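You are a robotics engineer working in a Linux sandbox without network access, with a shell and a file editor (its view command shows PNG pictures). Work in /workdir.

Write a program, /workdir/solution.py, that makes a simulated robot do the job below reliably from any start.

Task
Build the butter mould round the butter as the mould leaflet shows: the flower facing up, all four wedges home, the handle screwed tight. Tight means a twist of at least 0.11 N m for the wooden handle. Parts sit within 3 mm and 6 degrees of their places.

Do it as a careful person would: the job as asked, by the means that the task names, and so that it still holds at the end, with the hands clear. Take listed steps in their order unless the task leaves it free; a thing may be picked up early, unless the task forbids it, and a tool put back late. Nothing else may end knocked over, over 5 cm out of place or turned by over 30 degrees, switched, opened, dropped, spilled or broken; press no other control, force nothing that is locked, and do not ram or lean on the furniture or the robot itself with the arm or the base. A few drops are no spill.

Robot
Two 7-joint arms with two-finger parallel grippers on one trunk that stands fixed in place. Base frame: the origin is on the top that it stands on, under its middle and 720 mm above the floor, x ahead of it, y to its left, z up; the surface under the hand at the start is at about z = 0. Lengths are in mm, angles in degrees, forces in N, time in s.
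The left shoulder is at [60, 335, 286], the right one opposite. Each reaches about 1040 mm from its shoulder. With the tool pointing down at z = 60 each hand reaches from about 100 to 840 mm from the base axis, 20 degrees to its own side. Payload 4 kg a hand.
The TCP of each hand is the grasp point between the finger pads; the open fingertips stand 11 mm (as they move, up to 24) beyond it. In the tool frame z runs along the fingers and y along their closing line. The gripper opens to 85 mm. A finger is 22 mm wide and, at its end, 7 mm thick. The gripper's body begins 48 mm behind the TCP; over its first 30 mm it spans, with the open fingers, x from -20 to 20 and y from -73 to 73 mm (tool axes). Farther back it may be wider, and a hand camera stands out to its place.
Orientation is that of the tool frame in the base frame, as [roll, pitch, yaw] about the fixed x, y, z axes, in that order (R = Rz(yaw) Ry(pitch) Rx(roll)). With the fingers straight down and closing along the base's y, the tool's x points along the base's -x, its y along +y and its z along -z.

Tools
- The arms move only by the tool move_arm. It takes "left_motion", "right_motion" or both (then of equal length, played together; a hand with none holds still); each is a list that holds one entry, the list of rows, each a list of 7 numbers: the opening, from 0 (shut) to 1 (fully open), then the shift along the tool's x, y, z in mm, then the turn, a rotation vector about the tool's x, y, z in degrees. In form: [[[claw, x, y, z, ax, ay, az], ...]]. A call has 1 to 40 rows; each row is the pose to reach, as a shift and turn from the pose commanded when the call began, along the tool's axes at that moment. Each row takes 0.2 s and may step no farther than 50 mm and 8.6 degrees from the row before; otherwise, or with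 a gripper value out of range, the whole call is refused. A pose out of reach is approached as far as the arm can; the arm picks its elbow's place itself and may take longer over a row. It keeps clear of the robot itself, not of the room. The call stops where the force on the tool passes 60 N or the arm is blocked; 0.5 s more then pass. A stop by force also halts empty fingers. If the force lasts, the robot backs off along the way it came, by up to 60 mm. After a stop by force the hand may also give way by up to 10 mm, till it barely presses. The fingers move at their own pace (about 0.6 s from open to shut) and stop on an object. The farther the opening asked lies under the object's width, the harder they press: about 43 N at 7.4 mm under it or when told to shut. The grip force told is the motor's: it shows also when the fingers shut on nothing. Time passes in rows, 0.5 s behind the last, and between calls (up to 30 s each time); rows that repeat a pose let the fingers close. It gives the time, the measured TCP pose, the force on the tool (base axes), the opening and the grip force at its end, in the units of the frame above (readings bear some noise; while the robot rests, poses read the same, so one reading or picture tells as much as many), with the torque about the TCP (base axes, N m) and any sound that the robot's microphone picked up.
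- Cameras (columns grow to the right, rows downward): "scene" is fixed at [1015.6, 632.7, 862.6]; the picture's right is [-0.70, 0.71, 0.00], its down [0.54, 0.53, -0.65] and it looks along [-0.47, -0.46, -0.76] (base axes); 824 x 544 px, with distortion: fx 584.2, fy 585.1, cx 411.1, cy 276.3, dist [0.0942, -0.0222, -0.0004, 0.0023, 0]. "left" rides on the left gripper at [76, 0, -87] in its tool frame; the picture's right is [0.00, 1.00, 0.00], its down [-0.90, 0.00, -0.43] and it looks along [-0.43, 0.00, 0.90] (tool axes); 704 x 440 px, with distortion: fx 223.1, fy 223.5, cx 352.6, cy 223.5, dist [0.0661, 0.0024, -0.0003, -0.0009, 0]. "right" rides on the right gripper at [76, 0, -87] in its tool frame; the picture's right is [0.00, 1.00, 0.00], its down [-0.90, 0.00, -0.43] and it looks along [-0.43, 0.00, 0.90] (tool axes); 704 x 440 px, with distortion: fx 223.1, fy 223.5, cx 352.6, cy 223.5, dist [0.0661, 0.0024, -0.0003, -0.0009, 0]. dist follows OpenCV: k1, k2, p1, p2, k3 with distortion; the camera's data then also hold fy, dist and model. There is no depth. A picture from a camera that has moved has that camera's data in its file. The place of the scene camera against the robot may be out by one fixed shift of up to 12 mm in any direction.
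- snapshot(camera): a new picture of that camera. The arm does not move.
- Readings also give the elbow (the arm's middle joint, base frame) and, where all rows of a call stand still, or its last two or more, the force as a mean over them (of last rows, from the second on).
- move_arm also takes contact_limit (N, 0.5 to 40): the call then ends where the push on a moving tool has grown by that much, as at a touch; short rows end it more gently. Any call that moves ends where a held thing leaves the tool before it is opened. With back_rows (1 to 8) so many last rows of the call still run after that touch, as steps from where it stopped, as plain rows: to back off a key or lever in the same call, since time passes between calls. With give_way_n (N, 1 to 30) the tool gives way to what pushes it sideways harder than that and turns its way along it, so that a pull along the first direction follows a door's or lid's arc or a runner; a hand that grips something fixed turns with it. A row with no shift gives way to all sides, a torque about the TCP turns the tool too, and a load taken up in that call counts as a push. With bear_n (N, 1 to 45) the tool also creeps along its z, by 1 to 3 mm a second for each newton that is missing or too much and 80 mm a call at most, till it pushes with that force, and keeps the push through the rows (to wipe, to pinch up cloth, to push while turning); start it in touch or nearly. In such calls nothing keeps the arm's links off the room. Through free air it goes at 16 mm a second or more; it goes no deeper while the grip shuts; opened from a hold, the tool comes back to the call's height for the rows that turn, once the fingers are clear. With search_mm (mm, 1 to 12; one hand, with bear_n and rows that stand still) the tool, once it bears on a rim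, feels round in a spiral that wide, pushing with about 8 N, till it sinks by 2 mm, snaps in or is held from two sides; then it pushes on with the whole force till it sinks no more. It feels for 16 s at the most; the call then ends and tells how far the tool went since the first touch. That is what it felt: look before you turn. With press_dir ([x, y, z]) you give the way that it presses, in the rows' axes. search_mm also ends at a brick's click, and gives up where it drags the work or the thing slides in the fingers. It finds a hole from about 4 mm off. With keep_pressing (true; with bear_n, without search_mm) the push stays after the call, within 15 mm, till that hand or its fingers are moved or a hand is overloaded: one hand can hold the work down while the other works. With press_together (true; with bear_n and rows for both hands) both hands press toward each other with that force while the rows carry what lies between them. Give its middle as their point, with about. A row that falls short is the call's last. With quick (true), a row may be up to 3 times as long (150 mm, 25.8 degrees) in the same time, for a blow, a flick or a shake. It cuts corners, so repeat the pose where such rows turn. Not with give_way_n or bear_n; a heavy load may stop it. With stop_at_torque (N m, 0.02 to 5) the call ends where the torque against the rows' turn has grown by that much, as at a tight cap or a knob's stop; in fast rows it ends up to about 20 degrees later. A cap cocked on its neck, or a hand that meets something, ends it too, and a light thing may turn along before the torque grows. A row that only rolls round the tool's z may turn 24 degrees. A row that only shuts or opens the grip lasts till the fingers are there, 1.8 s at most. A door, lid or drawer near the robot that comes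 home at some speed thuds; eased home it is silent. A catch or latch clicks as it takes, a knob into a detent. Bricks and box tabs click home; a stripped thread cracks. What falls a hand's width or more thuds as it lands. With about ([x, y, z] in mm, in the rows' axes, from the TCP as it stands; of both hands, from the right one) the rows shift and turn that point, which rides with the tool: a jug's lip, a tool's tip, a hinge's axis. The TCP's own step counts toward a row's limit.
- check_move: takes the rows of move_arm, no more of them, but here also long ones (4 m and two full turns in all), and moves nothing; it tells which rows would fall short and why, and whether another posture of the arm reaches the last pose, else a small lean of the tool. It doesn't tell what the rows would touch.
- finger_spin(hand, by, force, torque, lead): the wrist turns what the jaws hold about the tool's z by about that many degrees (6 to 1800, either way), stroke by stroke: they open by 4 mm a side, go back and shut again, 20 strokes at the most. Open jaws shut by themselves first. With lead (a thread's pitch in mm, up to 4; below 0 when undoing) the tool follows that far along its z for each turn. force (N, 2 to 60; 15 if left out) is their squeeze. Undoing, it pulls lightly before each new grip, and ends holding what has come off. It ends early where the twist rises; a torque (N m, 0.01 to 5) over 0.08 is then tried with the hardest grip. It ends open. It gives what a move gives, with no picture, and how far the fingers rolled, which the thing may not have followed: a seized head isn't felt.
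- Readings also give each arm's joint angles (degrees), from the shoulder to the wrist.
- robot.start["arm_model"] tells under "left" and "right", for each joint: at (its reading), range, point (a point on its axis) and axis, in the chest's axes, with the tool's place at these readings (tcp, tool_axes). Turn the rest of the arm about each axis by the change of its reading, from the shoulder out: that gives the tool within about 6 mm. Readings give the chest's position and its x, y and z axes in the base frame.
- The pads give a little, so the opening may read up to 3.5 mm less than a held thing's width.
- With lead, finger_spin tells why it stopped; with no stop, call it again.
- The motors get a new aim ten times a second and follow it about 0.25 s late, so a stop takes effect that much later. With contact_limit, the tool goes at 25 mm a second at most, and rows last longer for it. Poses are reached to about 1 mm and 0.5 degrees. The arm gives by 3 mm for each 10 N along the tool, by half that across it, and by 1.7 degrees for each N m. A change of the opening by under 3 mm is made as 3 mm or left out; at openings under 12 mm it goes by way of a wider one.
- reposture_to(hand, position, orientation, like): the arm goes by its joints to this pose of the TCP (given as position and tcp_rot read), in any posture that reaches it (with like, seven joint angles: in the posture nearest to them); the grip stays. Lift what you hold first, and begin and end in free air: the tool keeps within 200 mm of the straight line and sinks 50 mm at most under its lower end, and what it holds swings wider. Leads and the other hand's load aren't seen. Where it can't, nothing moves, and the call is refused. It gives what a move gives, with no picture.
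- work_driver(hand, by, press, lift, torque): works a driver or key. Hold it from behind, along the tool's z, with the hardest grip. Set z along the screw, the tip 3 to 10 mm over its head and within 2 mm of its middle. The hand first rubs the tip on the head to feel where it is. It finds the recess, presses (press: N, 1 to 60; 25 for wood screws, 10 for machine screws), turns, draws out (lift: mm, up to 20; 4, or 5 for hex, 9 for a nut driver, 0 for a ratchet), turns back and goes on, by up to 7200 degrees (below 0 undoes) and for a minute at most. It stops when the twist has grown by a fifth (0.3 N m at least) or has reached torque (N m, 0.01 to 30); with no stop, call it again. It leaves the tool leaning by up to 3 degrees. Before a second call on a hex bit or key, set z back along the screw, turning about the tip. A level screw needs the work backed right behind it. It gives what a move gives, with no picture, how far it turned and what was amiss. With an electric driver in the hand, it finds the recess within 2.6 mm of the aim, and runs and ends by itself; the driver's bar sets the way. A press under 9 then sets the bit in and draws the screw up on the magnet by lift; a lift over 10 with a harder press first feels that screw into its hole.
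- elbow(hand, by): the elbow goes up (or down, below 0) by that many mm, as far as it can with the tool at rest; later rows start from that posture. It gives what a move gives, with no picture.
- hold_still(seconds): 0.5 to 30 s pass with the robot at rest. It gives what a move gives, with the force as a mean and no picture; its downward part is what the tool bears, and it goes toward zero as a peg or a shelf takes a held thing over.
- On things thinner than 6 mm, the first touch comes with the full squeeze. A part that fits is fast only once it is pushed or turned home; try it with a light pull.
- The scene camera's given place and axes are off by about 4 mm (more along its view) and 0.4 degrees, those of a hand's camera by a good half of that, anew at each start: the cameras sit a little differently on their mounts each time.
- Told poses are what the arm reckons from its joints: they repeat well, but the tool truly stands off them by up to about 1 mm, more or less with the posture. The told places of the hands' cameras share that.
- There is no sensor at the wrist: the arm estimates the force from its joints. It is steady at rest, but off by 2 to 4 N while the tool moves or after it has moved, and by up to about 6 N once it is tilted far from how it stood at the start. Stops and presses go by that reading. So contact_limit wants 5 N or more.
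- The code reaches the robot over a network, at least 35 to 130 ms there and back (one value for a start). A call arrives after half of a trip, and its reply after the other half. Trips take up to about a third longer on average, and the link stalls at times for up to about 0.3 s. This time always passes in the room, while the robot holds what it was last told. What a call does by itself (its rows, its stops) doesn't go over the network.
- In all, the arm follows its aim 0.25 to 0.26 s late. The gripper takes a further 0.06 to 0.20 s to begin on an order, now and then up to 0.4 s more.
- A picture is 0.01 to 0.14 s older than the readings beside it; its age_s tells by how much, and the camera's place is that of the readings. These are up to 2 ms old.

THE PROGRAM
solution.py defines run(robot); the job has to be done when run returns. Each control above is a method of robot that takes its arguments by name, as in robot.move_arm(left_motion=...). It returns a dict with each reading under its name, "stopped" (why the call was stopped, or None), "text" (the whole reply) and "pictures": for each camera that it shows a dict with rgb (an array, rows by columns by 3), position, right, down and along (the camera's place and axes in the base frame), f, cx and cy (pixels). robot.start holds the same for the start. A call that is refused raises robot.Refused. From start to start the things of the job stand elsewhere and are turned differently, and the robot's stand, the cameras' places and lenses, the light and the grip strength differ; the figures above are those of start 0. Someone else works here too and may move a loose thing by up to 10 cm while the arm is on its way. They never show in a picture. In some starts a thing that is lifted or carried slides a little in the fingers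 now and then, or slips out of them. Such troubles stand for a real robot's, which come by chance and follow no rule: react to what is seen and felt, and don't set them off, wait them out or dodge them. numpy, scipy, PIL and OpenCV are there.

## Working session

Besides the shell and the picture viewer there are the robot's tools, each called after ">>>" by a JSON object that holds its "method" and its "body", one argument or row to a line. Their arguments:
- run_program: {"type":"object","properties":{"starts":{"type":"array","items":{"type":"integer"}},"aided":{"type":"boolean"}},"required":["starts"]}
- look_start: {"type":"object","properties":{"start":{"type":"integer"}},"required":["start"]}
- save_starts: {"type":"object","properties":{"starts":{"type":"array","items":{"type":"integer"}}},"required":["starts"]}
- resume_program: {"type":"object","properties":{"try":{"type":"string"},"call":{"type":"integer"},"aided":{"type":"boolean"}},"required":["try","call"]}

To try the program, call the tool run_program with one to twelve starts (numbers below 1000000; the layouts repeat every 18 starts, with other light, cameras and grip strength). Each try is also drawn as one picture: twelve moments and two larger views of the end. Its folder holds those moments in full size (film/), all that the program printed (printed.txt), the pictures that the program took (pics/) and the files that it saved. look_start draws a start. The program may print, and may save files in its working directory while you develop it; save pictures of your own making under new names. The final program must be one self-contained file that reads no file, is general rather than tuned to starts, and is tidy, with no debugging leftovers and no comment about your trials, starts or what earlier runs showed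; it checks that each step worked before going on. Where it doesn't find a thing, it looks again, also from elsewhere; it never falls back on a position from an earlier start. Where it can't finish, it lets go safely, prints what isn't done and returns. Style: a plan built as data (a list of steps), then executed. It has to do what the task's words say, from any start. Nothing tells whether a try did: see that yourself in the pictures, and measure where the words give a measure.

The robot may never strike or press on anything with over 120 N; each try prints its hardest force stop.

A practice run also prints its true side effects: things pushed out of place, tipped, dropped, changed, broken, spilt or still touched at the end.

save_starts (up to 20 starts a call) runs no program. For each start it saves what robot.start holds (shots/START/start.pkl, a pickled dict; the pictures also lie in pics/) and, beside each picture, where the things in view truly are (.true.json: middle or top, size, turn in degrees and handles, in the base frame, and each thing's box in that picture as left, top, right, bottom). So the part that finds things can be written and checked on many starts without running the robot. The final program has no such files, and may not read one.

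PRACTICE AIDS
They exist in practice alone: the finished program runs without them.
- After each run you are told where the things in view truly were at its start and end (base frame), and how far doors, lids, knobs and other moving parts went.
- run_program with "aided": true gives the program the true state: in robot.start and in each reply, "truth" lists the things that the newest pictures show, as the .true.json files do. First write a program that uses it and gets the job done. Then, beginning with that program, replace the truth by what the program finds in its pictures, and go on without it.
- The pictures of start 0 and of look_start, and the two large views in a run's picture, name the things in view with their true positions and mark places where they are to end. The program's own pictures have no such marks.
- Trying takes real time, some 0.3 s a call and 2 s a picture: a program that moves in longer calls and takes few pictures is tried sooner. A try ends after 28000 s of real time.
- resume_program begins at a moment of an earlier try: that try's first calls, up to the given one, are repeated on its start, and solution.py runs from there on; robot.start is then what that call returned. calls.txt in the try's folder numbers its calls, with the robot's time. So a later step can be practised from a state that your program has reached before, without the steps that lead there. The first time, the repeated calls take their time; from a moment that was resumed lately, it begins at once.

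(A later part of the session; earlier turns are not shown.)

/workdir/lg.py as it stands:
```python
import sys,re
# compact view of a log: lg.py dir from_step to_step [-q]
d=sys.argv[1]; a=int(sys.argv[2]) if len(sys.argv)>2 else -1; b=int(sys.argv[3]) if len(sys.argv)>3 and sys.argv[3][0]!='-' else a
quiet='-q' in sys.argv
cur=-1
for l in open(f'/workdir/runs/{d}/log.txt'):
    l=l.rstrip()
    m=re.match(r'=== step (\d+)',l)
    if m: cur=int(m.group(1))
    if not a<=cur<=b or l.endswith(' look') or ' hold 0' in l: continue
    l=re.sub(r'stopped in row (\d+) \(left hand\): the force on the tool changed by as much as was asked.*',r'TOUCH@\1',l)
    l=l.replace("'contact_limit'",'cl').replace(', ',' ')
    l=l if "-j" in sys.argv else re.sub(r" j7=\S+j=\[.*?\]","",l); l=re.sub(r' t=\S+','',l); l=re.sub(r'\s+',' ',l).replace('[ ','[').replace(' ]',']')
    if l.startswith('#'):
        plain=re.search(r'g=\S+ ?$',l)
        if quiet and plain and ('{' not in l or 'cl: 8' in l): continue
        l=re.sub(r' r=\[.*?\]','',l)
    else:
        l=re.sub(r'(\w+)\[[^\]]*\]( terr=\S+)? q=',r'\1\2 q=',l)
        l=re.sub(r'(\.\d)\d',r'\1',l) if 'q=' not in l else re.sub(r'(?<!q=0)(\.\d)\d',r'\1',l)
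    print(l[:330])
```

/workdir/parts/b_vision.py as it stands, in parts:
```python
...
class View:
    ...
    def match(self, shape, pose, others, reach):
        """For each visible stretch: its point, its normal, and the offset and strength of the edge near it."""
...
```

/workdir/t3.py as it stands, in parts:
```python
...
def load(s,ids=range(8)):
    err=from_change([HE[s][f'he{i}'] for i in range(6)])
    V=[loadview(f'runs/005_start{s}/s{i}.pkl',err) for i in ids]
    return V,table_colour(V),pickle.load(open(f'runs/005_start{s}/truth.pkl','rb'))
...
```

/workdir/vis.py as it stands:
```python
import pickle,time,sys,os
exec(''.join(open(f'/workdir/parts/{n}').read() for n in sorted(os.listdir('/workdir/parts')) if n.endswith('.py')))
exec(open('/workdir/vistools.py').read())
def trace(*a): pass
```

>>> {"method": "run_program", "body": {
  "starts": [0,2,3,4],
  "aided": true
}}

```text
start 0: the program ran to its end; ended at 764 s after 367 calls; force stops 0; side effects: none; picture: runs/018_start0/film.png
truly, at the start (base frame, mm): mould end middle [483.0, -60.0, 46.0], turned 164.0 degrees; mould side middle [598.0, -92.0, 43.0], turned 74.0 degrees; mould end middle [425.0, -43.0, 46.0], turned 164.0 degrees; mould side middle [541.0, -76.0, 43.0], turned 74.0 degrees; locking wedge middle [609.0, 394.0, 47.0], turned 92.0 degrees; locking wedge middle [607.0, 440.0, 47.0], turned 92.0 degrees; locking wedge middle [605.0, 486.0, 47.0], turned 92.0 degrees; locking wedge middle [604.0, 532.0, 47.0], turned 92.0 degrees; flower plate middle [365.0, 507.0, 16.0], turned -97.0 degrees; cold butter block middle [509.0, 459.0, 29.0], turned -178.0 degrees; mould lid middle [506.0, 544.0, 32.0], turned -178.0 degrees; wooden handle middle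 [619.0, 345.0, 27.0], turned 100.0 degrees; butter board middle [501.0, 459.0, 21.0], turned 92.0 degrees; mould wall board middle [517.0, -69.0, 5.0], turned 74.0 degrees; mould base middle [500.0, 200.0, 15.0], turned 90.0 degrees; mould leaflet middle [246.0, 214.0, 133.0], turned 90.0 degrees
truly, at the end (base frame, mm): mould end middle [490.0, 140.0, 60.0], turned -93.0 degrees; mould side middle [456.0, 203.0, 63.0], turned 87.0 degrees; mould end middle [496.0, 260.0, 60.0], turned -93.0 degrees; mould side middle [530.0, 199.0, 63.0], turned 87.0 degrees; locking wedge middle [547.0, 258.0, 80.0], turned 87.0 degrees; locking wedge middle [541.0, 138.0, 80.0], turned 87.0 degrees; locking wedge middle [445.0, 263.0, 80.0], turned 87.0 degrees; locking wedge middle [439.0, 143.0, 80.0], turned 87.0 degrees; flower plate middle [494.0, 200.0, 38.0], turned 87.0 degrees; mould lid middle [493.0, 202.0, 105.0], turned 86.0 degrees; wooden handle middle [493.0, 202.0, 140.0], turned -79.0 degrees; butter board middle [501.0, 459.0, 21.0], turned 92.0 degrees; mould base middle [493.0, 200.0, 15.0], turned 88.0 degrees; mould leaflet middle [246.0, 214.0, 133.0], turned 90.0 degrees
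Setback: the near side does not sit in its place.
Setback: the arm was stopped in row 7 (left hand): the arm was blocked (upper arm on something outside); the commanded pose is now the measured one.
Setback: the arm was stopped in row 8 (left hand): the arm was blocked (upper arm on something outside); the commanded pose is now the measured one.
The mould is built.
cpu 116 calls 367

start 2: the program ran to its end; ended at 926 s after 455 calls; force stops 0; side effects: none; picture: runs/018_start2/film.png
truly, at the start (base frame, mm): mould end middle [484.0, -45.0, 46.0], turned 173.0 degrees; mould side middle [603.0, -60.0, 43.0], turned 83.0 degrees; mould end middle [424.0, -38.0, 46.0], turned 173.0 degrees; mould side middle [543.0, -53.0, 43.0], turned 83.0 degrees; locking wedge middle [624.0, 405.0, 47.0], turned 92.0 degrees; locking wedge middle [622.0, 451.0, 47.0], turned 92.0 degrees; locking wedge middle [620.0, 497.0, 47.0], turned 92.0 degrees; locking wedge middle [618.0, 543.0, 47.0], turned 92.0 degrees; flower plate middle [468.0, 369.0, 18.0], turned 156.0 degrees; cold butter block middle [524.0, 470.0, 29.0], turned -178.0 degrees; mould lid middle [521.0, 555.0, 32.0], turned -178.0 degrees; wooden handle middle [702.0, 346.0, 17.0], turned 3.0 degrees; butter board middle [516.0, 470.0, 21.0], turned 92.0 degrees; mould wall board middle [519.0, -49.0, 5.0], turned 83.0 degrees; mould leaflet middle [263.0, 224.0, 133.0], turned 88.0 degrees; mould base middle [500.0, 200.0, 15.0], turned 90.0 degrees
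truly, at the end (base frame, mm): mould end middle [501.0, 259.0, 60.0], turned -90.0 degrees; mould side middle [464.0, 200.0, 63.0], turned 89.0 degrees; mould end middle [499.0, 140.0, 60.0], turned -91.0 degrees; mould side middle [538.0, 199.0, 63.0], turned 89.0 degrees; locking wedge middle [552.0, 259.0, 80.0], turned 89.0 degrees; locking wedge middle [550.0, 139.0, 80.0], turned 89.0 degrees; locking wedge middle [450.0, 259.0, 80.0], turned 89.0 degrees; locking wedge middle [449.0, 140.0, 80.0], turned 89.0 degrees; cold butter block middle [500.0, 199.0, 65.0], turned 90.0 degrees; mould lid middle [500.0, 200.0, 105.0], turned 89.0 degrees; wooden handle middle [500.0, 200.0, 140.0], turned 14.0 degrees; butter board middle [517.0, 470.0, 21.0], turned 92.0 degrees; mould base middle [500.0, 200.0, 15.0], turned 90.0 degrees; mould leaflet middle [263.0, 224.0, 133.0], turned 88.0 degrees
Setback: the base is not where it was.
Setback: the base is not where it was.
Setback: the base is not where it was.
The mould is built.
cpu 138 calls 455

start 3: the program ran to its end; ended at 686 s after 357 calls; force stops 0; side effects: none; picture: runs/018_start3/film.png
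truly, at the start (base frame, mm): mould end middle [480.0, -72.0, 46.0], turned 178.0 degrees; mould side middle [600.0, -77.0, 43.0], turned 88.0 degrees; mould end middle [420.0, -70.0, 46.0], turned 178.0 degrees; mould side middle [540.0, -74.0, 43.0], turned 88.0 degrees; locking wedge middle [611.0, 395.0, 47.0], turned 91.0 degrees; locking wedge middle [610.0, 441.0, 47.0], turned 91.0 degrees; locking wedge middle [609.0, 487.0, 47.0], turned 91.0 degrees; locking wedge middle [608.0, 533.0, 47.0], turned 91.0 degrees; flower plate middle [443.0, 364.0, 18.0], turned -170.0 degrees; cold butter block middle [513.0, 461.0, 29.0], turned -179.0 degrees; mould lid middle [511.0, 546.0, 32.0], turned -179.0 degrees; wooden handle middle [647.0, 256.0, 17.0], turned 36.0 degrees; mould leaflet middle [255.0, 209.0, 133.0], turned 92.0 degrees; mould wall board middle [515.0, -73.0, 5.0], turned 88.0 degrees; butter board middle [505.0, 461.0, 21.0], turned 91.0 degrees; mould base middle [500.0, 200.0, 15.0], turned 90.0 degrees
truly, at the end (base frame, mm): mould end middle [501.0, 260.0, 60.0], turned -91.0 degrees; mould side middle [464.0, 201.0, 63.0], turned 90.0 degrees; mould end middle [500.0, 140.0, 60.0], turned -90.0 degrees; mould side middle [537.0, 200.0, 63.0], turned 89.0 degrees; locking wedge middle [551.0, 259.0, 80.0], turned 89.0 degrees; locking wedge middle [549.0, 140.0, 80.0], turned 89.0 degrees; locking wedge middle [451.0, 261.0, 80.0], turned 90.0 degrees; locking wedge middle [451.0, 140.0, 80.0], turned 90.0 degrees; mould lid middle [501.0, 201.0, 105.0], turned 89.0 degrees; wooden handle middle [501.0, 201.0, 140.0], turned -73.0 degrees; butter board middle [505.0, 461.0, 21.0], turned 91.0 degrees; mould base middle [500.0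, 200.0, 15.0], turned 90.0 degrees; mould leaflet middle [253.0, 203.0, 133.0], turned 92.0 degrees
Setback: the arm was stopped in row 3 (left hand): the arm was blocked (upper arm on something outside); the commanded pose is now the measured one.
The mould is built.
cpu 98 calls 357

start 4: the program ran to its end; ended at 625 s after 298 calls; force stops 0; side effects: none; picture: runs/018_start4/film.png
truly, at the start (base frame, mm): mould end middle [490.0, -57.0, 46.0], turned -178.0 degrees; mould side middle [610.0, -53.0, 43.0], turned 92.0 degrees; mould end middle [430.0, -58.0, 46.0], turned -178.0 degrees; mould side middle [550.0, -55.0, 43.0], turned 92.0 degrees; locking wedge middle [618.0, 389.0, 47.0], turned 90.0 degrees; locking wedge middle [618.0, 435.0, 47.0], turned 90.0 degrees; locking wedge middle [618.0, 481.0, 47.0], turned 90.0 degrees; locking wedge middle [618.0, 527.0, 47.0], turned 90.0 degrees; flower plate middle [415.0, 536.0, 18.0], turned 89.0 degrees; cold butter block middle [521.0, 458.0, 29.0], turned 180.0 degrees; mould lid middle [521.0, 543.0, 32.0], turned 180.0 degrees; wooden handle middle [522.0, 607.0, 17.0], turned -79.0 degrees; butter board middle [513.0, 458.0, 21.0], turned 90.0 degrees; mould leaflet middle [263.0, 223.0, 133.0], turned 96.0 degrees; mould base middle [500.0, 200.0, 15.0], turned 90.0 degrees; mould wall board middle [525.0, -56.0, 5.0], turned 92.0 degrees
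truly, at the end (base frame, mm): mould end middle [501.0, 260.0, 60.0], turned -90.0 degrees; mould side middle [463.0, 201.0, 63.0], turned 90.0 degrees; mould end middle [501.0, 140.0, 60.0], turned -91.0 degrees; mould side middle [538.0, 200.0, 63.0], turned 89.0 degrees; locking wedge middle [552.0, 260.0, 80.0], turned 90.0 degrees; locking wedge middle [552.0, 139.0, 80.0], turned 89.0 degrees; locking wedge middle [450.0, 260.0, 80.0], turned 90.0 degrees; locking wedge middle [450.0, 141.0, 80.0], turned 90.0 degrees; flower plate middle [501.0, 199.0, 38.0], turned -90.0 degrees; cold butter block middle [501.0, 200.0, 65.0], turned 91.0 degrees; mould lid middle [502.0, 201.0, 105.0], turned 88.0 degrees; wooden handle middle [502.0, 201.0, 140.0], turned -86.0 degrees; butter board middle [513.0, 458.0, 21.0], turned 90.0 degrees; mould base middle [500.0, 200.0, 15.0], turned 90.0 degrees; mould leaflet middle [263.0, 223.0, 133.0], turned 96.0 degrees
The mould is built.
cpu 86 calls 298
```

```bash
cd /workdir && grep -n -B6 -A3 "blocked" runs/018_start0/log.txt | cut -c1-300 | sed 's/stopped in row/ROW/; s/the commanded pose.*//' | head -50; echo; grep -n -B6 -A2 "blocked" runs/018_start3/log.txt | cut -c1-300 | sed 's/the commanded pose.*//'| head -30
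```

```text
455-  confirm: lid[494.79 200.7   84.27  -0.09  -0.07 -92.32] terr=1.3 q=0.81 l=81 n=106 [494.62 200.52  83.76  -0.03  -0.35 -92.7 ] [ 0.12  0.42 -0.28  0.04 -0.32 -0.24]  fit#110
456-#279 t=507.2 move 1  p=[460.8 247.1 166.5] r=[179.8 0.0 -92.4] F=[-0.8 -0.6 -0.6] w=39.5 g=0.1 j7=67.9,80,sag=6,j=[-7 26 -25 105 13 53] 
457-=== step 11 handle (resume at call 279) cpu 102
458-  grip: handle[593.16 351.03  25.01  -0.    85.37 -11.51] terr=1.0 1.40 [ 637.63  339.22   41.44 -166.35   28.57   -3.9 ] 55.50 [485.   530.    10.     0.     0.   114.65] [492.73 519.61  57.12 180.   -56.   126.65] 
459-#280 t=511.7 move 13  p=[559.3 321.1 145.2] r=[-179.8 0.0 -10.7] F=[-1.0 0.0 -0.5] w=55.5 g=0.0 j7=8.6,9,sag=-0,j=[0 35 -2 90 1 56] 
460-#281 look
461:#282 t=514.8 move 7  p=[657.3 324.6 93.3] r=[-167.0 26.2 -4.4] F=[-0.4 0.0 -1.6] w=55.5 g=0.0 j7=5.1,9,sag=-3,j=[7 81 7 6 7 118] ROW 7 (left hand): the arm was blocked (upper arm on something outside); 
462-#283 t=515.7 move 1  p=[658.7 324.3 97.4] r=[-167.0 25.8 -4.4] F=[-0.9 -0.5 -1.4] w=55.5 g=0.1 j7=5.1,9,sag=-4,j=[7 81 7 6 7 118]  the left upper arm leant on something, up to 55 N hardest press of base, trunk or arm so far: 59 N stops so far: 1
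463:  SETBACK the arm was ROW 7 (left hand): the arm was blocked (upper arm on something outside); 
464-#284 t=516.7 move 2  p=[658.6 324.3 97.4] r=[-167.0 25.8 -4.4] F=[-0.8 -0.3 -1.2] w=55.5 g=0.2 j7=5.1,9,sag=-3,j=[7 81 7 6 7 118]  the left upper arm leant on something, up to 50 N hardest press of base, trunk or arm so far: 59 N stops so far: 1
465-#285 t=517.5 move 1  p=[658.6 324.3 97.4] r=[-167.0 25.8 -4.4] F=[-1.0 -0.3 -1.2] w=55.5 g=0.0 j7=5.1,9,sag=-3,j=[7 81 7 6 7 118]  the left upper arm leant on something, up to 50 N hardest press of base, trunk or arm so far: 59 N stops so far: 1
466-#286 t=518.4 move 5  p=[658.6 324.3 98.9] r=[-167.0 25.8 -4.4] F=[-1.0 -0.3 -0.9] w=55.5 g=0.0 j7=5.1,9,sag=-5,j=[7 81 7 6 7 118]  left hand out of reach, approached as far as the arm can: row 1 (row 1: joint 6 at its end (1 is at the shoulder); short by 5.0 mm and 0.0 degrees) the left upper ar
--
476-  review: wedge[546.51 258.41  43.42  -0.48  -0.66  -2.36] terr=1.9 q=0.69 l=0 n=66 [544.78 259.57  41.97  -0.02   0.01  -4.17] 
477-#295 t=534.7 move 1  p=[612.7 256.2 170.1] r=[179.9 -0.1 -89.9] F=[-0.7 0.2 -1.1] w=85.2 g=0.0 j7=71.9,82,sag=7,j=[-4 42 -21 73 15 67]  hardest press of base, trunk or arm so far: 59 N stops so far: 1
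478-=== step 11 handle (resume at call 295) cpu 105
479-  grip: handle[592.77 351.39  24.45   0.    85.91 -11.53] terr=1.6 1.40 [ 628.75  336.11   44.72 -152.97   26.77    3.23] 55.50 [520.   530.    10.     0.     0.   -67.03] [506.01 543.06  49.66 180.   -56.   -43.03] 
480-#296 t=539.2 move 13  p=[558.2 321.4 145.7] r=[179.9 0.0 -9.5] F=[-0.2 -0.4 0.3] w=55.2 g=0.1 j7=8.5,8,sag=0,j=[0 35 -1 90 0 56]  hardest press of base, trunk or arm so far: 59 N stops so far: 1
481-#297 look
482:#298 t=542.1 move 8  p=[648.8 318.5 89.5] r=[-153.5 25.5 3.1] F=[1.2 0.8 -0.8] w=55.2 g=0.0 j7=-0.4,7,sag=-5,j=[13 80 23 12 1 116] ROW 8 (left hand): the arm was blocked (upper arm on something outside); 
483-#299 t=543.0 move 1  p=[649.8 318.9 93.7] r=[-153.6 25.1 3.2] F=[0.8 0.6 -0.8] w=55.2 g=0.1 j7=-0.4,7,sag=-4,j=[13 80 23 13 1 116]  the left upper arm leant on something, up to 47 N hardest press of base, trunk or arm so far: 62 N stops so far: 2
484:  SETBACK the arm was ROW 8 (left hand): the arm was blocked (upper arm on something outside); 
485-#300 t=544.0 move 2  p=[649.8 318.8 93.7] r=[-153.6 25.1 3.2] F=[0.8 0.6 -0.8] w=55.2 g=0.0 j7=-0.4,7,sag=-4,j=[13 80 23 13 1 116]  the left upper arm leant on something, up to 43 N hardest press of base, trunk or arm so far: 62 N stops so far: 2
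486-#301 t=544.8 move 1  p=[649.8 318.7 93.7] r=[-153.6 25.1 3.2] F=[0.7 0.6 -0.7] w=55.2 g=0.1 j7=-0.4,7,sag=-4,j=[13 80 23 13 1 116]  the left upper arm leant on something, up to 43 N hardest press of base, trunk or arm so far: 62 N stops so far: 2
487-#302 t=545.9 move 5  p=[651.4 314.3 99.1] r=[-153.6 25.0 2.9] F=[0.6 0.7 -0.5] w=55.2 g=0.1 j7=-0.4,7,sag=-7,j=[13 81 23 9 1 118]  left hand out of reach, approached as far as the arm can: row 2 (row 2: joint 6 at its end (1 is at the shoulder); short by 14.0 mm and 0.0 degrees) the left upper a

405-  grip: handle[636.1  278.65  15.58  -0.    86.08 -65.43] terr=1.0 1.40 [653.3  241.03  29.1  180.    38.08 -65.43] 55.50 [485.   530.    10.     0.     0.   114.65] [489.44 520.31  52.2  180.   -48.   114.65] 
406-#245 t=410.7 move 6  p=[592.4 290.8 149.9] r=[179.9 0.0 -65.5] F=[0.5 -0.2 2.7] w=55.5 g=0.1 j7=53.4,61,sag=5,j=[-4 40 -14 81 10 61] 
407-#246 look
408-#247 t=413.7 move 11  p=[661.2 219.1 130.4] r=[-179.6 34.7 -65.1] F=[-0.3 0.4 2.4] w=55.5 g=0.0 j7=50.3,54,sag=-14,j=[22 78 1 9 26 117]  left hand out of reach, approached as far as the arm can: row 7 (row 7: joint 6 at its end (1 is at the shoulder); short by 9.0 mm and 3.0 degrees) the left up
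409-#248 look
410-  inspect: handle[636.1  278.65  15.58  -0.    86.08 -65.43] terr=1.0 q=0.71 l=78 n=146 [ 635.9   278.78   14.29  -39.09   83.83 -104.46]  fit#107
411:#249 t=415.0 move 5  p=[664.3 217.0 122.7] r=[-179.0 35.0 -64.8] F=[0.0 -0.8 2.5] w=55.5 g=0.1 j7=51.2,54,sag=-11,j=[22 81 1 4 26 119] stopped in row 3 (left hand): the arm was blocked (upper arm on something outside); 
412-#250 t=415.8 move 1  p=[665.6 216.9 127.3] r=[-178.6 34.7 -64.6] F=[-0.5 -1.3 1.5] w=55.5 g=0.1 j7=51.2,54,sag=-11,j=[22 81 1 4 26 119]  the left upper arm leant on something, up to 58 N hardest press of base, trunk or arm so far: 62 N stops so far: 1
413:  SETBACK the arm was stopped in row 3 (left hand): the arm was blocked (upper arm on something outside); 
414-#251 t=416.7 move 2  p=[665.5 216.7 127.2] r=[-178.6 34.7 -64.6] F=[-0.3 -1.3 1.6] w=55.5 g=0.1 j7=51.2,54,sag=-11,j=[22 81 1 4 26 119]  the left upper arm leant on something, up to 53 N hardest press of base, trunk or arm so far: 62 N stops so far: 1
415-#252 t=417.4 move 1  p=[665.5 216.6 127.2] r=[-178.6 34.7 -64.6] F=[-0.5 -1.4 1.7] w=55.5 g=0.1 j7=51.2,54,sag=-11,j=[22 81 1 4 26 119]  the left upper arm leant on something, up to 53 N hardest press of base, trunk or arm so far: 62 N stops so far: 1
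```

```bash
cd /workdir && python3 lg.py 018_start0 5 5 -q | head -60
```

```text
=== step 5 near side (resume at call 125) cpu 69
 grip: side[598.7 -91.9 9.7 -0.0 -0.0 74.1] terr=1.1 1.4 [598.7 -92.0 69.1 -179.9 0.0 -105.9] 42 [463.6 200.2 30.2 0.0 0.0 90.0] [463.6 200.2 89.7 179.9 -0.0 -89.9]
 inspect: side terr=1.1 q=0.75 l=73 n=277 [598.7 -92.0 10.0 -0.0 -0.0 74.0] fit#43
 held: side terr=1.0 q=0.81 l=81 n=51 [410.5 200.0 47.8 -0.2 0.0 -89.6] 0.8 [-0.5 -0.2 -0.8 -0.0 -2.8 0.0] fit#44
 base: base terr=6.5 q=0.67 l=67 n=56 [498.8 199.8 0.1 -0.0 0.0 -2.3] fit#45
 base:host: end terr=5.3 q=0.31 l=31 n=10 [501.1 259.7 24.2 -0.0 0.1 -2.5] [-0.0 0.1 0.0 -0.0 -0.0 0.0] fit#46
 base:host: end terr=7.0 q=0.54 l=54 n=114 [496.6 139.7 24.8 -0.1 0.1 -1.5] [-0.1 0.3 -0. -0.0 -0.0 1.0] fit#47
 held: side terr=0.7 q=0.71 l=71 n=49 [418.6 202.8 34.2 -0.4 0.1 -92.] 0.7 [-0.6 -0.3 -2.0 -0.1 -1.4 0.4] fit#48
 base: base terr=5.9 q=0.69 l=69 n=59 [498.7 200.0 0.1 -0.0 0.0 -2.4] fit#49
 base:host: end terr=5.2 q=0.00 l=0 n=0 [501.0 259.7 24.2 -0.0 0.2 -2.7] [-0. 0. 0. 0. 0. 0.] fit#50
 base:host: end terr=5.8 q=0.55 l=55 n=111 [496.4 139.7 24.8 -0.1 0.1 -1.6] [-0.2 0.3 0. -0.0 -0.0 0.9] fit#51
#138 move 8 {cl: 5} p=[418.9 202.0 89.7] F=[-0.7 -0.2 0.2] w=16.0 g=43.2 TOUCH@6
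 touched: [0.7 -43.6 -0.6 -0.1 0.1 0.1]
#139 move 17 {cl: 9} p=[441.9 201.9 89.9] F=[-0.8 0.1 -1.2] w=16.0 g=42.0
 slid: [0.1 -20.3 0.1 0.1 -0.1 0.1]
#145 move 11 {cl: 6} p=[459.3 201.9 111.1] F=[-2.4 -0.5 -0.3] w=16.0 g=43.0 TOUCH@11
 home: [-0.3 -4.7 0.1 -0.8 -0.1 -0.0]
#146 move 4 {cl: 9} p=[459.8 202.0 111.5] F=[-8.0 0.3 2.3] w=16.0 g=42.6
 home: [-0.4 -4.5 0.5 -1.0 -0.1 0.0]
#147 move 2 {cl: 12} p=[459.7 202.0 111.5] F=[-8.9 1.2 2.8] w=16.0 g=42.9
 home: [-0.6 -4.3 0.5 -0.8 -0. 0.0]
 confirm: side terr=1.5 q=0.25 l=25 n=118 [460.6 203.0 29.9 -1.5 -0.0 -93.0] [-1.6 -2.1 -0.2 -1.4 0.0 -0.5] fit#52
 confirm: side terr=1.5 q=0.20 l=27 n=162 [462.9 199.9 27.0 -0.4 0.2 -93.2] [1.3 0.1 -3.1 -0.4 0.3 -0.8] fit#53
 confirm: side terr=1.5 q=0.17 l=13 n=222 [462.9 201.5 26.1 -0.2 0.4 -93.5] [-0.3 0.1 -4.0 -0.2 0.4 -1.0] fit#54
 SETBACK the near side does not sit in its place (resume at call 156) cpu 71
 found: side terr=0.7 q=0.69 l=55 n=524 [457.5 201.5 30.4 -0.1 -0.0 -92.4]
 hunted#168 21s lost: []
 review: base terr=5.7 q=0.67 l=76 n=663 [493.2 200.1 0.1 -0.0 0.0 -2.3]
 review: side terr=6.6 q=0.77 l=71 n=550 [535.0 199.4 29.9 -0.1 0.1 -89.9]
 review: end terr=0.4 q=0.77 l=74 n=343 [491.3 140.4 24.2 -0.1 0.0 -2.4]
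 review: butter terr=1.4 q=0.77 l=58 n=210 [494.6 198.7 45.3 -0. 0.0 -92.1]
 review: side terr=0.7 q=0.75 l=64 n=482 [457.4 201.5 30.5 -0.2 -0.0 -92.4]
=== step 5 near side (resume at call 178) cpu 94
#182 move 2 {cl: 6} p=[458.0 201.5 111.8] F=[-3.1 -0.9 -1.0] w=16.0 g=42.5
 home: [0.0 0.4 0.4 -0.0 -0. 0.0]
 confirm: side terr=0.6 q=0.81 l=81 n=122 [458.0 201.2 30.6 -0.1 -0.3 -92.7] [0.3 0.6 0.4 -0.0 -0.3 -0.3] fit#56
```

```bash
cd /workdir && python3 lg.py 018_start0 4 4 | tail -22; echo; for s in 2 3 4; do python3 lg.py 018_start$s 4 5 -q | grep -E "===|home:|slid|cl: (6|9|12)|SETB|confirm" ; done
```

```text
#116 move 5 p=[554.8 201.9 124.3] F=[0.3 -0.9 -1.1] w=23.2 g=0.0
#117 move 3 p=[555.4 201.1 134.7] F=[-0.1 -0.2 -0.8] w=30.5 g=0.0
#118 move 7 {cl: 8} p=[556.1 200.4 110.8] F=[-0.7 1.0 0.7] w=30.5 g=0.1
#119 move 1 p=[556.2 200.4 110.8] F=[-0.4 1.0 0.6] w=16.0 g=42.6
#120 move 11 {cl: 6} p=[534.9 200.4 110.8] F=[-1.2 0.0 -1.5] w=16.0 g=42.5
 home: [-0. -0.3 -0.0 0.3 -0. -0.0]
#121 move 1 p=[535.0 200.3 110.8] F=[-0.9 0.0 -1.5] w=23.2 g=0.1
#122 move 4 p=[535.2 200.3 141.3] F=[-0.2 -0.1 -0.9] w=23.2 g=0.0
#123 move 4 p=[500.1 245.7 135.4] F=[0.2 -0.8 0.1] w=23.2 g=0.0
 confirm: side terr=1.3 q=0.75 l=75 n=70 [535.4 199.4 28.0 -0.1 0.3 -89.9] [0.8 -0.1 -2.0 -0.1 0.4 0.] fit#42
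#125 move 1 p=[500.3 245.6 135.3] F=[0.3 -0.7 -0.4] w=23.2 g=0.0
=== step 4 far side (resume at call 169) cpu 94
#170 move 5 p=[535.4 198.4 135.1] F=[-0.8 -0.3 -0.2] w=29.5 g=0.1
#171 move 7 {cl: 8} p=[535.3 198.5 111.0] F=[0.0 0.2 -1.4] w=29.5 g=0.1
#172 move 1 p=[535.3 198.5 111.0] F=[0.3 0.0 -1.1] w=16.0 g=42.9
#173 move 5 {cl: 6} p=[529.2 199.0 110.7] F=[1.5 0.1 -1.5] w=16.0 g=43.0
 home: [-0.2 -0.3 -0.3 -0.0 -0. -0.1]
#174 move 1 p=[528.7 199.0 111.6] F=[-0.1 0.1 -1.2] w=23.2 g=0.1
#175 move 4 p=[528.7 198.6 141.1] F=[-0.2 -0.1 -1.6] w=23.2 g=0.1
#176 move 4 p=[495.8 245.2 135.1] F=[0.1 -0.3 -2.0] w=23.2 g=0.0
 confirm: side terr=1.3 q=0.71 l=71 n=65 [529.6 199. 29.3 0.0 0.1 -92.7] [-0.3 0.2 -0.8 0.0 0.1 -0.3] fit#55
#178 move 1 p=[495.9 245.0 134.9] F=[0.1 -0.2 -1.9] w=23.2 g=0.1

=== step 4 far side (resume at call 98) cpu 67
#112 move 18 {cl: 9} p=[556.0 199.1 90.8] F=[0.3 -1.0 -1.0] w=16.0 g=36.0
 slid: [0.4 19.8 0.9 -0.3 0.1 -0.0]
#118 move 11 {cl: 6} p=[535.3 199.5 110.8] F=[2.2 -1.4 0.4] w=16.0 g=35.6
 home: [-0.0 -0.2 0.0 0.1 0. 0.]
 confirm: side terr=0.9 q=0.61 l=61 n=72 [536.3 198.0 29.5 0.3 -0.2 -89.9] [1.4 0.7 -0.2 0.3 -0.2 -0.0] fit#42
=== step 5 near side (resume at call 123) cpu 69
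#137 move 17 {cl: 9} p=[443.3 199.7 90.0] F=[0.0 -1.0 -0.2] w=16.0 g=36.1
 slid: [0.1 -20.4 0.4 -0.0 0. 0.1]
#143 move 11 {cl: 6} p=[464.2 199.0 111.1] F=[-0.8 -2.4 -1.3] w=16.0 g=35.9
 home: [0.5 0.6 0.2 0.1 0. -0.1]
 confirm: side terr=0.6 q=0.77 l=77 n=75 [465.1 199.2 28.2 0.2 -0.3 -90.1] [0.4 1.4 -1.5 0.2 -0.3 -0.1] fit#52
=== step 4 far side (resume at call 102) cpu 71
#116 move 18 {cl: 9} p=[555.8 199.2 89.7] F=[0.2 -0.5 1.1] w=16.0 g=33.1
 slid: [0.8 20.5 0.7 0.2 -0.1 -0.0]
#122 move 11 {cl: 6} p=[534.4 199.5 111.5] F=[2.7 -1.1 1.0] w=16.0 g=32.9
 home: [0.1 -0.1 0.4 0.2 -0.1 -0.0]
 confirm: side terr=1.5 q=0.73 l=73 n=68 [535.0 199.5 29.1 -0.1 0.0 -89.9] [-0.2 0.1 -0.6 -0.0 0.1 -0.0] fit#42
=== step 5 near side (resume at call 127) cpu 72
#141 move 17 {cl: 9} p=[443.4 199.0 90.7] F=[-0.5 -1.2 0.6] w=16.0 g=32.6
 slid: [0.2 -20.1 0.6 0.2 -0.1 -0.0]
#147 move 11 {cl: 6} p=[463.6 200.0 111.0] F=[-0.6 -1.4 4.3] w=16.0 g=32.8
 home: [0.0 0.1 -0.2 -0.0 -0. -0.1]
 confirm: side terr=1.1 q=0.85 l=85 n=83 [463.6 199.1 29. -0.1 0.1 -89.9] [0.5 0.3 -1.0 -0.1 0.1 -0.0] fit#52
=== step 4 far side (resume at call 99) cpu 68
#113 move 18 {cl: 9} p=[556.0 200.4 89.9] F=[1.1 0.5 -1.6] w=16.0 g=37.3
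 slid: [0.3 19.0 0.1 -0.2 -0.3 0.0]
#119 move 10 {cl: 6} p=[535.5 200.0 110.3] F=[1.9 1.1 0.1] w=16.0 g=36.7
 home: [0.1 -0.7 -0.1 -0.0 -0.1 0.0]
 confirm: side terr=0.9 q=0.63 l=63 n=76 [536.6 200.6 29.5 0.0 -0.0 -89.5] [-0.4 0.4 -0.2 0.0 -0.0 0.1] fit#42
=== step 5 near side (resume at call 124) cpu 69
#138 move 18 {cl: 9} p=[444.4 199.9 90.0] F=[0.3 -0.3 -2.7] w=16.0 g=37.0
 slid: [0.3 -19.9 0.6 0.0 -0.0 -0.2]
#144 move 11 {cl: 6} p=[464.5 199.6 110.5] F=[-0.7 0.8 -1.7] w=16.0 g=36.6
 home: [0.4 0.3 -0.2 -0.1 0. -0.0]
 confirm: side terr=0.9 q=0.80 l=80 n=119 [464.7 200.1 30.0 0.1 -0.3 -89.8] [0.1 0.7 0.0 0.1 -0.3 -0.0] fit#52
```

```bash
cd /workdir && grep -n -B4 "SETBACK" runs/018_start2/log.txt | grep -v "^[0-9]*-#.* look" | cut -c1-210; for s in 0 2 3 4; do echo; grep -E "^  base:" runs/018_start$s/log.txt | grep -v host | grep -o "q=[0-9.]* l=[0-9]* n=[0-9]*" | sed 's/ l=[0-9]*//; s/q=0//; s/ n=/:/' | tr '\n' ' '; done
```

```text
357-  held: wedge[451.55 139.53 101.62   0.1    0.29  -0.1 ] terr=1.6 q=0.64 l=64 n=50 [451.46 140.01 101.39   0.12   0.29  -0.04] 0.69 [-1.78 -0.51  2.62 -0.1   0.78 -0.16]  fit#90
358-  base: base[500.4  200.07  -0.11  -0.04   0.06   0.05] terr=0.4 q=0.39 l=39 n=143 [500.05 200.21  -0.2   -0.04   0.06   0.02]  fit#91
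359-#219 t=387.2 move 1  p=[452.0 139.5 178.3] r=[-179.9 0.2 -0.1] F=[-1.1 1.6 0.1] w=16.0 g=35.2 j7=-26.1,-26,sag=-1,j=[25 25 -1 100 0 56] 
360:  SETBACK the base is not where it was (resume at call 219) cpu 76
--
414-  held: wedge[451.06 139.2  102.47   0.    -0.09   0.4 ] terr=2.3 q=0.68 l=68 n=50 [451.15 139.58 101.91  -0.01  -0.05   0.42] 0.75 [-1.92 -0.45  3.58 -0.11  0.78  0.06]  fit#95
415-  base: base[499.95 200.01  -0.     0.     0.     0.13] terr=0.0 q=0.39 l=39 n=132 [500.14 200.22   0.03   0.     0.     0.1 ]  fit#96
416-#262 t=473.6 move 1  p=[450.9 139.3 178.7] r=[180.0 -0.1 0.4] F=[0.1 -0.5 0.7] w=16.0 g=36.0 j7=-26.1,-27,sag=-1,j=[26 25 0 100 0 55] 
417:  SETBACK the base is not where it was (resume at call 262) cpu 92
--
489-  held: wedge[450.58 139.39  79.32  -0.28   0.25   0.15] terr=1.6 q=0.71 l=71 n=39 [450.18 139.46  79.77  -0.29   0.18   0.15] 0.81 [-0.29 -0.16  1.52 -0.1  -0.9   0.4 ]  fit#106
490-  base: base[500.35 200.06   0.05  -0.     0.     0.07] terr=0.4 q=0.42 l=42 n=128 [500.42 200.12  -0.12  -0.01   0.     0.02]  fit#107
491-#315 t=568.8 move 1  p=[449.5 139.7 157.0] r=[179.7 -3.2 -0.7] F=[-1.7 0.3 -1.2] w=16.0 g=35.7 j7=-30.0,-26,sag=0,j=[23 25 -5 105 5 47] 
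492:  SETBACK the base is not where it was (resume at call 315) cpu 108

.86:178 .82:172 .85:115 .84:108 .80:145 .81:139 .81:147 .81:143 .77:94 .79:90 .67:56 .69:59 .88:144 .86:138 .83:145 .83:139 .69:153 .74:105 .65:132 .63:153 .73:136 .77:164 .77:140 .84:113 .81:105 
.81:181 .81:178 .73:118 .67:110 .68:144 .62:139 .69:146 .66:143 .75:91 .75:82 .62:58 .61:50 .88:144 .83:139 .85:140 .81:138 .78:133 .57:137 .70:89 .39:143 .39:132 .46:131 .42:128 .51:132 .61:78 .61:158 .66:142 .75:110 .74:105 .54:143 .59:89 
.80:180 .67:170 .84:116 .85:108 .75:143 .73:141 .74:146 .69:143 .82:91 .77:92 .78:57 .78:59 .90:145 .86:138 .85:144 .83:137 .68:153 .57:124 .63:148 .72:85 .66:106 .71:163 .75:142 .81:112 .82:108 .60:148 .51:88 .64:148 .69:88 .65:146 .76:85 
.86:182 .81:173 .79:118 .76:111 .72:145 .72:141 .71:149 .74:145 .80:99 .81:97 .70:64 .68:61 .89:145 .86:135 .84:145 .81:139 .57:155 .66:114 .58:156 .69:114 .54:151 .55:126 .55:150 .51:134 .67:165 .72:140 .78:112 .77:101 
```

```bash
cd /workdir && python3 - <<'E'
import pickle,glob
for f in sorted(glob.glob('runs/018_start0/views/*.pkl')):
    n=int(f[-7:-4])
    if 100<n<165:
        t=pickle.load(open(f,'rb'))['truth']
        print(n,[(x['name'][6:10],x['centre'][:2],x['yaw']) for x in t if x['name'] in('mould base','mould side','mould end') and x['centre'][1]>100])
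E
python3 lg.py 018_start0 5 5 | head -14 | cut -c1-150
```

```text
102 [('end', [500.0, 140.0], -90.0), ('end', [500.0, 259.0], -90.0), ('base', [500.0, 200.0], 90.0)]
104 [('end', [500.0, 140.0], -90.0), ('end', [500.0, 259.0], -90.0), ('base', [500.0, 200.0], 90.0)]
110 [('end', [500.0, 140.0], -90.0), ('end', [500.0, 259.0], -90.0), ('side', [588.0, 199.0], 90.0), ('base', [500.0, 200.0], 90.0)]
112 [('end', [500.0, 140.0], -90.0), ('end', [500.0, 259.0], -90.0), ('side', [580.0, 198.0], 90.0), ('base', [500.0, 200.0], 90.0)]
124 [('end', [490.0, 140.0], -91.0), ('end', [496.0, 260.0], -91.0), ('side', [535.0, 199.0], 90.0), ('base', [493.0, 200.0], 88.0)]
127 [('end', [490.0, 140.0], -91.0), ('end', [496.0, 260.0], -91.0), ('side', [535.0, 199.0], 90.0), ('base', [493.0, 200.0], 88.0)]
129 [('end', [490.0, 140.0], -91.0), ('end', [496.0, 260.0], -91.0), ('side', [535.0, 199.0], 90.0), ('base', [493.0, 200.0], 88.0)]
135 [('end', [490.0, 140.0], -91.0), ('side', [410.0, 199.0], 90.0), ('end', [496.0, 260.0], -91.0), ('side', [535.0, 199.0], 90.0), ('base', [493.0, 200.0], 88.0)]
137 [('end', [491.0, 140.0], -91.0), ('side', [419.0, 202.0], 88.0), ('end', [496.0, 260.0], -91.0), ('side', [535.0, 199.0], 90.0), ('base', [493.0, 200.0], 88.0)]
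151 [('end', [491.0, 140.0], -92.0), ('side', [458.0, 201.0], 88.0), ('end', [496.0, 260.0], -92.0), ('side', [535.0, 199.0], 90.0), ('base', [493.0, 200.0], 88.0)]
153 [('end', [491.0, 140.0], -92.0), ('side', [458.0, 201.0], 88.0), ('end', [496.0, 260.0], -92.0), ('side', [535.0, 199.0], 90.0), ('base', [493.0, 200.0], 88.0)]
155 [('end', [491.0, 140.0], -92.0), ('side', [458.0, 201.0], 88.0), ('end', [496.0, 260.0], -92.0), ('side', [535.0, 199.0], 90.0), ('base', [493.0, 200.0], 88.0)]
162 [('end', [491.0, 140.0], -92.0), ('side', [458.0, 201.0], 88.0), ('end', [496.0, 260.0], -92.0), ('side', [535.0, 199.0], 90.0), ('base', [493.0, 200.0], 88.0)]
164 [('end', [491.0, 140.0], -92.0), ('side', [458.0, 201.0], 88.0), ('end', [496.0, 260.0], -92.0), ('side', [535.0, 199.0], 90.0), ('base', [493.0, 200.0], 88.0)]
=== step 5 near side (resume at call 125) cpu 69
 grip: side[598.7 -91.9 9.7 -0.0 -0.0 74.1] terr=1.1 1.4 [598.7 -92.0 69.1 -179.9 0.0 -105.9] 42 [463.6 200.2 30.2 0.0 0.0 90.0] [463.6 200.2 89.7 179
#126 move 10 p=[579.9 -29.4 143.9] F=[-0.5 -0.7 -0.8] w=42.0 g=0.0
#128 move 4 p=[598.1 -92.6 119.2] F=[0.6 -0.6 -0.1] w=42.0 g=0.0
 inspect: side terr=1.1 q=0.75 l=73 n=277 [598.7 -92.0 10.0 -0.0 -0.0 74.0] fit#43
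#130 move 2 p=[598.1 -92.3 119.1] F=[0.6 -0.8 -0.5] w=42.0 g=0.1
#131 move 12 {cl: 8} p=[598.7 -92.1 69.2] F=[-1.2 0.9 0.1] w=42.0 g=0.1
#132 move 1 p=[598.8 -92.2 69.5] F=[-1.3 1.0 0.1] w=16.0 g=42.9
#133 move 4 p=[598.9 -92.0 83.6] F=[-0.8 -0.6 -2.0] w=16.0 g=43.3
#134 move 28 p=[410.6 199.8 107.8] F=[-1.2 0.6 -1.5] w=16.0 g=43.2
 held: side terr=1.0 q=0.81 l=81 n=51 [410.5 200.0 47.8 -0.2 0.0 -89.6] 0.8 [-0.5 -0.2 -0.8 -0.0 -2.8 0.0] fit#44
 base: base terr=6.5 q=0.67 l=67 n=56 [498.8 199.8 0.1 -0.0 0.0 -2.3] fit#45
 base:host: end terr=5.3 q=0.31 l=31 n=10 [501.1 259.7 24.2 -0.0 0.1 -2.5] [-0.0 0.1 0.0 -0.0 -0.0 0.0] fit#46
 base:host: end terr=7.0 q=0.54 l=54 n=114 [496.6 139.7 24.8 -0.1 0.1 -1.5] [-0.1 0.3 -0. -0.0 -0.0 1.0] fit#47
```

```bash
cd /workdir && python3 lg.py 018_start0 4 4 | head -28 | cut -c1-190; python3 - <<'E'
import pickle,glob
for n in (110,112):
    t=pickle.load(open(f'runs/018_start0/views/{n}.pkl','rb'))['truth']
    print(n,[(x['name'][6:10],x['centre'],x['yaw'],x['tilt']) for x in t if x['name'] in('mould base','mould side','mould end') and x['centre'][1]>100])
E
grep -E "^#(11[0-9]|120) " runs/018_start0/log.txt | grep -o "^#[0-9]* \|r=\[[^]]*\]" | tr '\n' ' '
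```

```text
=== step 4 far side (resume at call 100) cpu 67
 grip: side[540.6 -75.9 9.7 -0.0 -0.0 74.0] terr=0.9 1.4 [540.6 -76. 69.1 -179.9 0.0 -105.9] 42 [536.3 199.7 29.9 0.0 0.0 89.9] [536.3 199.7 89.4 179.9 -0.0 -90.0]
#101 move 9 p=[521.7 -13.4 143.4] F=[-0.5 0.2 -0.1] w=42.5 g=0.0
#103 move 4 p=[539.8 -76.3 119.2] F=[-0.4 -0.6 -0.3] w=42.5 g=0.1
 inspect: side terr=0.9 q=0.80 l=81 n=277 [541.0 -75.7 10.3 -0.1 0. 73.9] fit#33
#105 move 2 p=[540.6 -75.3 119.0] F=[-0.3 -0.7 -0.6] w=42.5 g=0.1
#106 move 12 {cl: 8} p=[541.0 -75.6 69.4] F=[0.0 -0.9 0.0] w=42.5 g=0.1
#107 move 1 p=[541.1 -75.7 69.5] F=[0.1 -1.2 0.1] w=16.0 g=42.9
#108 move 4 p=[541.0 -75.7 83.7] F=[0.2 0.0 -1.4] w=16.0 g=43.2
#109 move 24 p=[588.5 199.8 106.2] F=[-0.7 -1.0 -1.4] w=16.0 g=42.7
 held: side terr=1.0 q=0.74 l=74 n=50 [588.6 200.0 46.4 -0.1 -0.0 -90.3] 0.8 [-0.5 -0.3 0.6 -0.1 -1.8 0.0] fit#34
 base: base terr=0.2 q=0.77 l=77 n=94 [499.4 200.7 0.1 -0.0 0.0 -0.0] fit#35
 base:host: end terr=1.5 q=0.79 l=79 n=45 [499.3 260.5 24.1 -0.0 0.1 -0.2] [-0.3 0.1 0.0 -0.0 0.0 -0.1] fit#36
 base:host: end terr=0.5 q=0.80 l=80 n=142 [499.9 140.2 24.7 -0.0 0.1 -0.0] [0.3 0.0 0.1 0.0 0.1 -0.0] fit#37
#111 move 6 {cl: 8} p=[579.7 199.7 93.6] F=[0.2 0.5 -0.7] w=16.0 g=42.9
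 held: side terr=1.9 q=0.85 l=85 n=50 [579.8 199.7 33.8 -0.2 0.1 -90.3] 0.8 [0.1 0.0 0.1 0. 0.1 -0.0] fit#38
 base: base terr=0.9 q=0.79 l=79 n=90 [499.4 200.6 0.2 -0.0 0.0 0.0] fit#39
 base:host: end terr=1.6 q=0.74 l=74 n=34 [499.3 260.4 24.2 -0.0 0.2 -0.2] [-0.1 -0.0 0.0 0.0 0.0 0.0] fit#40
 base:host: end terr=0.4 q=0.80 l=80 n=132 [499.9 140.0 24.9 -0.0 0.1 -0.1] [-0.0 -0.1 0.0 -0.0 0.0 -0.0] fit#41
#113 move 8 {cl: 5} p=[579.7 199.7 91.3] F=[0.5 0.7 -0.9] w=16.0 g=42.6 TOUCH@6
 touched: [0.4 44.1 1.3 -0.1 0.2 -0.0]
#114 move 18 {cl: 9} p=[555.4 201.1 91.9] F=[0.6 -0.6 -0.6] w=16.0 g=42.6
 slid: [-0.4 20.0 0.6 0.0 -0.2 -0.0]
#115 move 1 p=[555.4 201.2 92.0] F=[0.2 -0.6 0.0] w=23.2 g=0.0
#116 move 5 p=[554.8 201.9 124.3] F=[0.3 -0.9 -1.1] w=23.2 g=0.0
#117 move 3 p=[555.4 201.1 134.7] F=[-0.1 -0.2 -0.8] w=30.5 g=0.0
#118 move 7 {cl: 8} p=[556.1 200.4 110.8] F=[-0.7 1.0 0.7] w=30.5 g=0.1
#119 move 1 p=[556.2 200.4 110.8] F=[-0.4 1.0 0.6] w=16.0 g=42.6
110 [('end', [500.0, 140.0, 60.0], -90.0, 0), ('end', [500.0, 259.0, 60.0], -90.0, 0), ('side', [588.0, 199.0, 79.0], 90.0, 0), ('base', [500.0, 200.0, 15.0], 90.0, 0)]
112 [('end', [500.0, 140.0, 60.0], -90.0, 0), ('end', [500.0, 259.0, 60.0], -90.0, 0), ('side', [580.0, 198.0, 67.0], 90.0, 2), ('base', [500.0, 200.0, 15.0], 90.0, 0)]
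#110  #111  r=[179.9 -1.5 -90.3] #112  #113  r=[179.9 -1.4 -90.0] #114  r=[-179.9 -1.9 -90.0] #115  r=[-179.9 -1.9 -89.9] #116  r=[-179.9 -1.9 -89.9] #117  r=[180.0 -0.4 -90.0] #118  r=[-179.7 -0.1 -89.9] #119  r=[-179.6 -0.1 -89.9] #120  r=[-179.7 -0.1 -90.0] 
```

```bash
cd /workdir && python3 - <<'E'
import re,glob
for d in sorted(glob.glob('runs/01[68]_start*')):
    for l in open(d+'/log.txt'):
        m=re.match(r'  held: (\w+)\[.*?\] terr=(\S+) q=(\S+) l=\S+ n=(\d+) \[.*?\] (\S+) \[(.*?)\]\s+fit#(\d+)',l)
        if m and (float(m[5])-float(m[3])>0.03 or float(m[3])<0.55):
            print(d[5:],m[1],'q',m[3],m[5],'n',m[4],[round(float(x),1) for x in m[6].split()],'#',m[7])
E
cat sf.py
```

```text
016_start1 side q 0.77 0.80 n 52 [0.2, 0.3, 0.8, 0.1, -0.8, -0.1] # 38
016_start1 wedge q 0.70 0.78 n 43 [-0.1, -0.2, 0.3, 0.2, -1.7, -0.2] # 54
016_start1 wedge q 0.72 0.80 n 42 [0.3, -0.1, -0.1, -0.0, -2.1, 0.2] # 65
016_start1 wedge q 0.76 0.83 n 43 [0.1, -0.0, 2.8, -0.0, -0.9, 0.3] # 75
016_start1 wedge q 0.70 0.78 n 51 [-0.5, -0.5, 0.1, 0.1, -0.8, 1.7] # 85
018_start0 plate q 0.75 0.80 n 172 [-0.9, 0.0, 0.1, 0.7, -1.5, -0.3] # 14
018_start0 butter q 0.66 0.70 n 57 [-1.1, -0.4, 1.1, 0.0, 0.2, 0.1] # 24
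018_start0 side q 0.74 0.83 n 50 [-0.5, -0.3, 0.6, -0.1, -1.8, 0.1] # 34
018_start0 side q 0.71 0.74 n 49 [-0.6, -0.3, -2.1, -0.1, -1.4, 0.4] # 48
018_start0 wedge q 0.64 0.77 n 42 [-0.0, -0.2, -0.9, -0.0, -1.7, 0.3] # 58
018_start0 wedge q 0.75 0.78 n 42 [-0.8, -0.5, 0.3, -0.6, 0.1, -0.1] # 68
018_start0 wedge q 0.62 0.73 n 41 [-0.2, -0.3, 1.1, -0.4, -0.4, 0.8] # 72
018_start0 wedge q 0.66 0.79 n 47 [0.1, -0.3, 1.3, -0.4, -1.4, 0.5] # 82
018_start0 wedge q 0.71 0.83 n 52 [-1.0, -0.8, 0.8, -0.5, -0.7, -0.7] # 92
018_start0 handle q 0.73 0.79 n 50 [-1.1, -0.1, -0.4, -0.0, 1.8, -0.8] # 112
018_start2 end q 0.29 0.74 n 77 [0.7, -0.2, 12.9, -0.2, 0.2, 0.0] # 2
018_start2 butter q 0.61 0.65 n 61 [0.0, -0.3, 1.5, 0.1, 0.8, 0.2] # 24
018_start2 wedge q 0.63 0.67 n 52 [-0.4, -0.1, -1.1, 0.1, -0.1, -0.6] # 54
018_start2 wedge q 0.56 0.69 n 51 [0.7, -0.3, 2.1, -0.2, -0.2, 0.8] # 58
018_start2 wedge q 0.72 0.84 n 41 [-1.1, -0.1, 2.3, -0.2, -1.3, 0.2] # 69
018_start2 wedge q 0.65 0.71 n 46 [-1.4, -0.1, 1.7, -0.0, -2.6, -0.0] # 83
018_start2 wedge q 0.64 0.69 n 50 [-1.8, -0.5, 2.6, -0.1, 0.8, -0.2] # 90
018_start2 wedge q 0.54 0.72 n 51 [-1.3, -0.1, 3.3, -0.2, -1.8, -0.2] # 92
018_start2 wedge q 0.68 0.75 n 50 [-1.9, -0.5, 3.6, -0.1, 0.8, 0.1] # 95
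018_start2 wedge q 0.68 0.77 n 52 [-1.8, 0.2, 4.7, 0.1, 0.9, -0.6] # 97
018_start2 wedge q 0.59 0.80 n 41 [0.1, -0.1, 1.9, 0.0, -3.4, -0.9] # 102
018_start2 wedge q 0.71 0.81 n 39 [-0.3, -0.2, 1.5, -0.1, -0.9, 0.4] # 106
018_start2 lid q 0.37 0.62 n 108 [0.4, -0.1, 0.3, -0.0, 0.1, 4.0] # 121
018_start2 wedge q 0.65 0.77 n 43 [-1.5, -0.3, 1.9, -0.6, -0.5, 0.3] # 141
018_start3 side q 0.71 0.76 n 52 [-0.7, 0.2, 1.1, 0.1, -1.6, 0.1] # 44
018_start3 wedge q 0.71 0.82 n 41 [0.4, 0.2, 0.2, -0.2, -1.8, -0.1] # 54
018_start3 wedge q 0.77 0.85 n 42 [0.2, 0.1, 0.8, -0.1, -1.2, 0.3] # 64
018_start3 wedge q 0.75 0.85 n 41 [0.5, -0.0, 1.0, -0.1, -0.8, 0.4] # 74
018_start3 wedge q 0.80 0.86 n 52 [0.1, 0.5, 0.7, 0.1, -0.9, 0.9] # 84
018_start3 wedge q 0.74 0.85 n 44 [0.9, 0.1, 1.0, 0.2, -1.9, 0.7] # 88
018_start3 handle q 0.67 0.77 n 34 [-2.2, -0.3, 0.0, 0.1, -0.4, 2.1] # 109
018_start3 wedge q 0.79 0.84 n 42 [-0.4, 0.5, 0.1, 0.3, -0.2, 0.3] # 120
018_start3 wedge q 0.80 0.84 n 49 [-0.3, 0.2, -0.1, 0.2, -0.9, 0.5] # 142
018_start4 butter q 0.62 0.66 n 58 [-1.3, 0.3, 1.8, 0.1, 0.5, 0.1] # 24
018_start4 side q 0.58 0.63 n 52 [0.5, 0.8, 1.5, 0.2, 0.0, -0.1] # 34
018_start4 wedge q 0.71 0.83 n 42 [-1.1, -0.0, 0.8, 0.1, -1.2, 0.4] # 54
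018_start4 wedge q 0.75 0.82 n 52 [-0.4, 0.3, 1.2, -0.2, -1.1, 0.6] # 65
018_start4 wedge q 0.69 0.72 n 44 [0.6, -0.2, -1.0, 0.2, 1.3, 0.3] # 69
018_start4 handle q 0.62 0.72 n 49 [-1.6, 0.1, 1.4, -0.0, 2.7, 0.4] # 121
# sf.py dir [-c3] [-f] [-sWxH] items: N = fit overlay, vN = plain view
from vis import *
d=sys.argv[1]; cols=3; full=False; size=(460,300); ims=[]
for a in sys.argv[2:]:
    if a.startswith('-c'): cols=int(a[2:])
    elif a=='-f': full=True
    elif a.startswith('-s'): size=tuple(map(int,a[2:].split('x')))
    elif '_start' in a: d=a
    elif a[0]=='v': ims.append(overlay(getview(d,int(a[1:])),[],size=size,full=True))
    else:
        f=getfit(d,int(a)); ims+=[overlay(v,[(f['shape'],f['pose'])],f['solids'],size,full) for v in f['V']]
sheet(ims,'v/h.png',cols)
```

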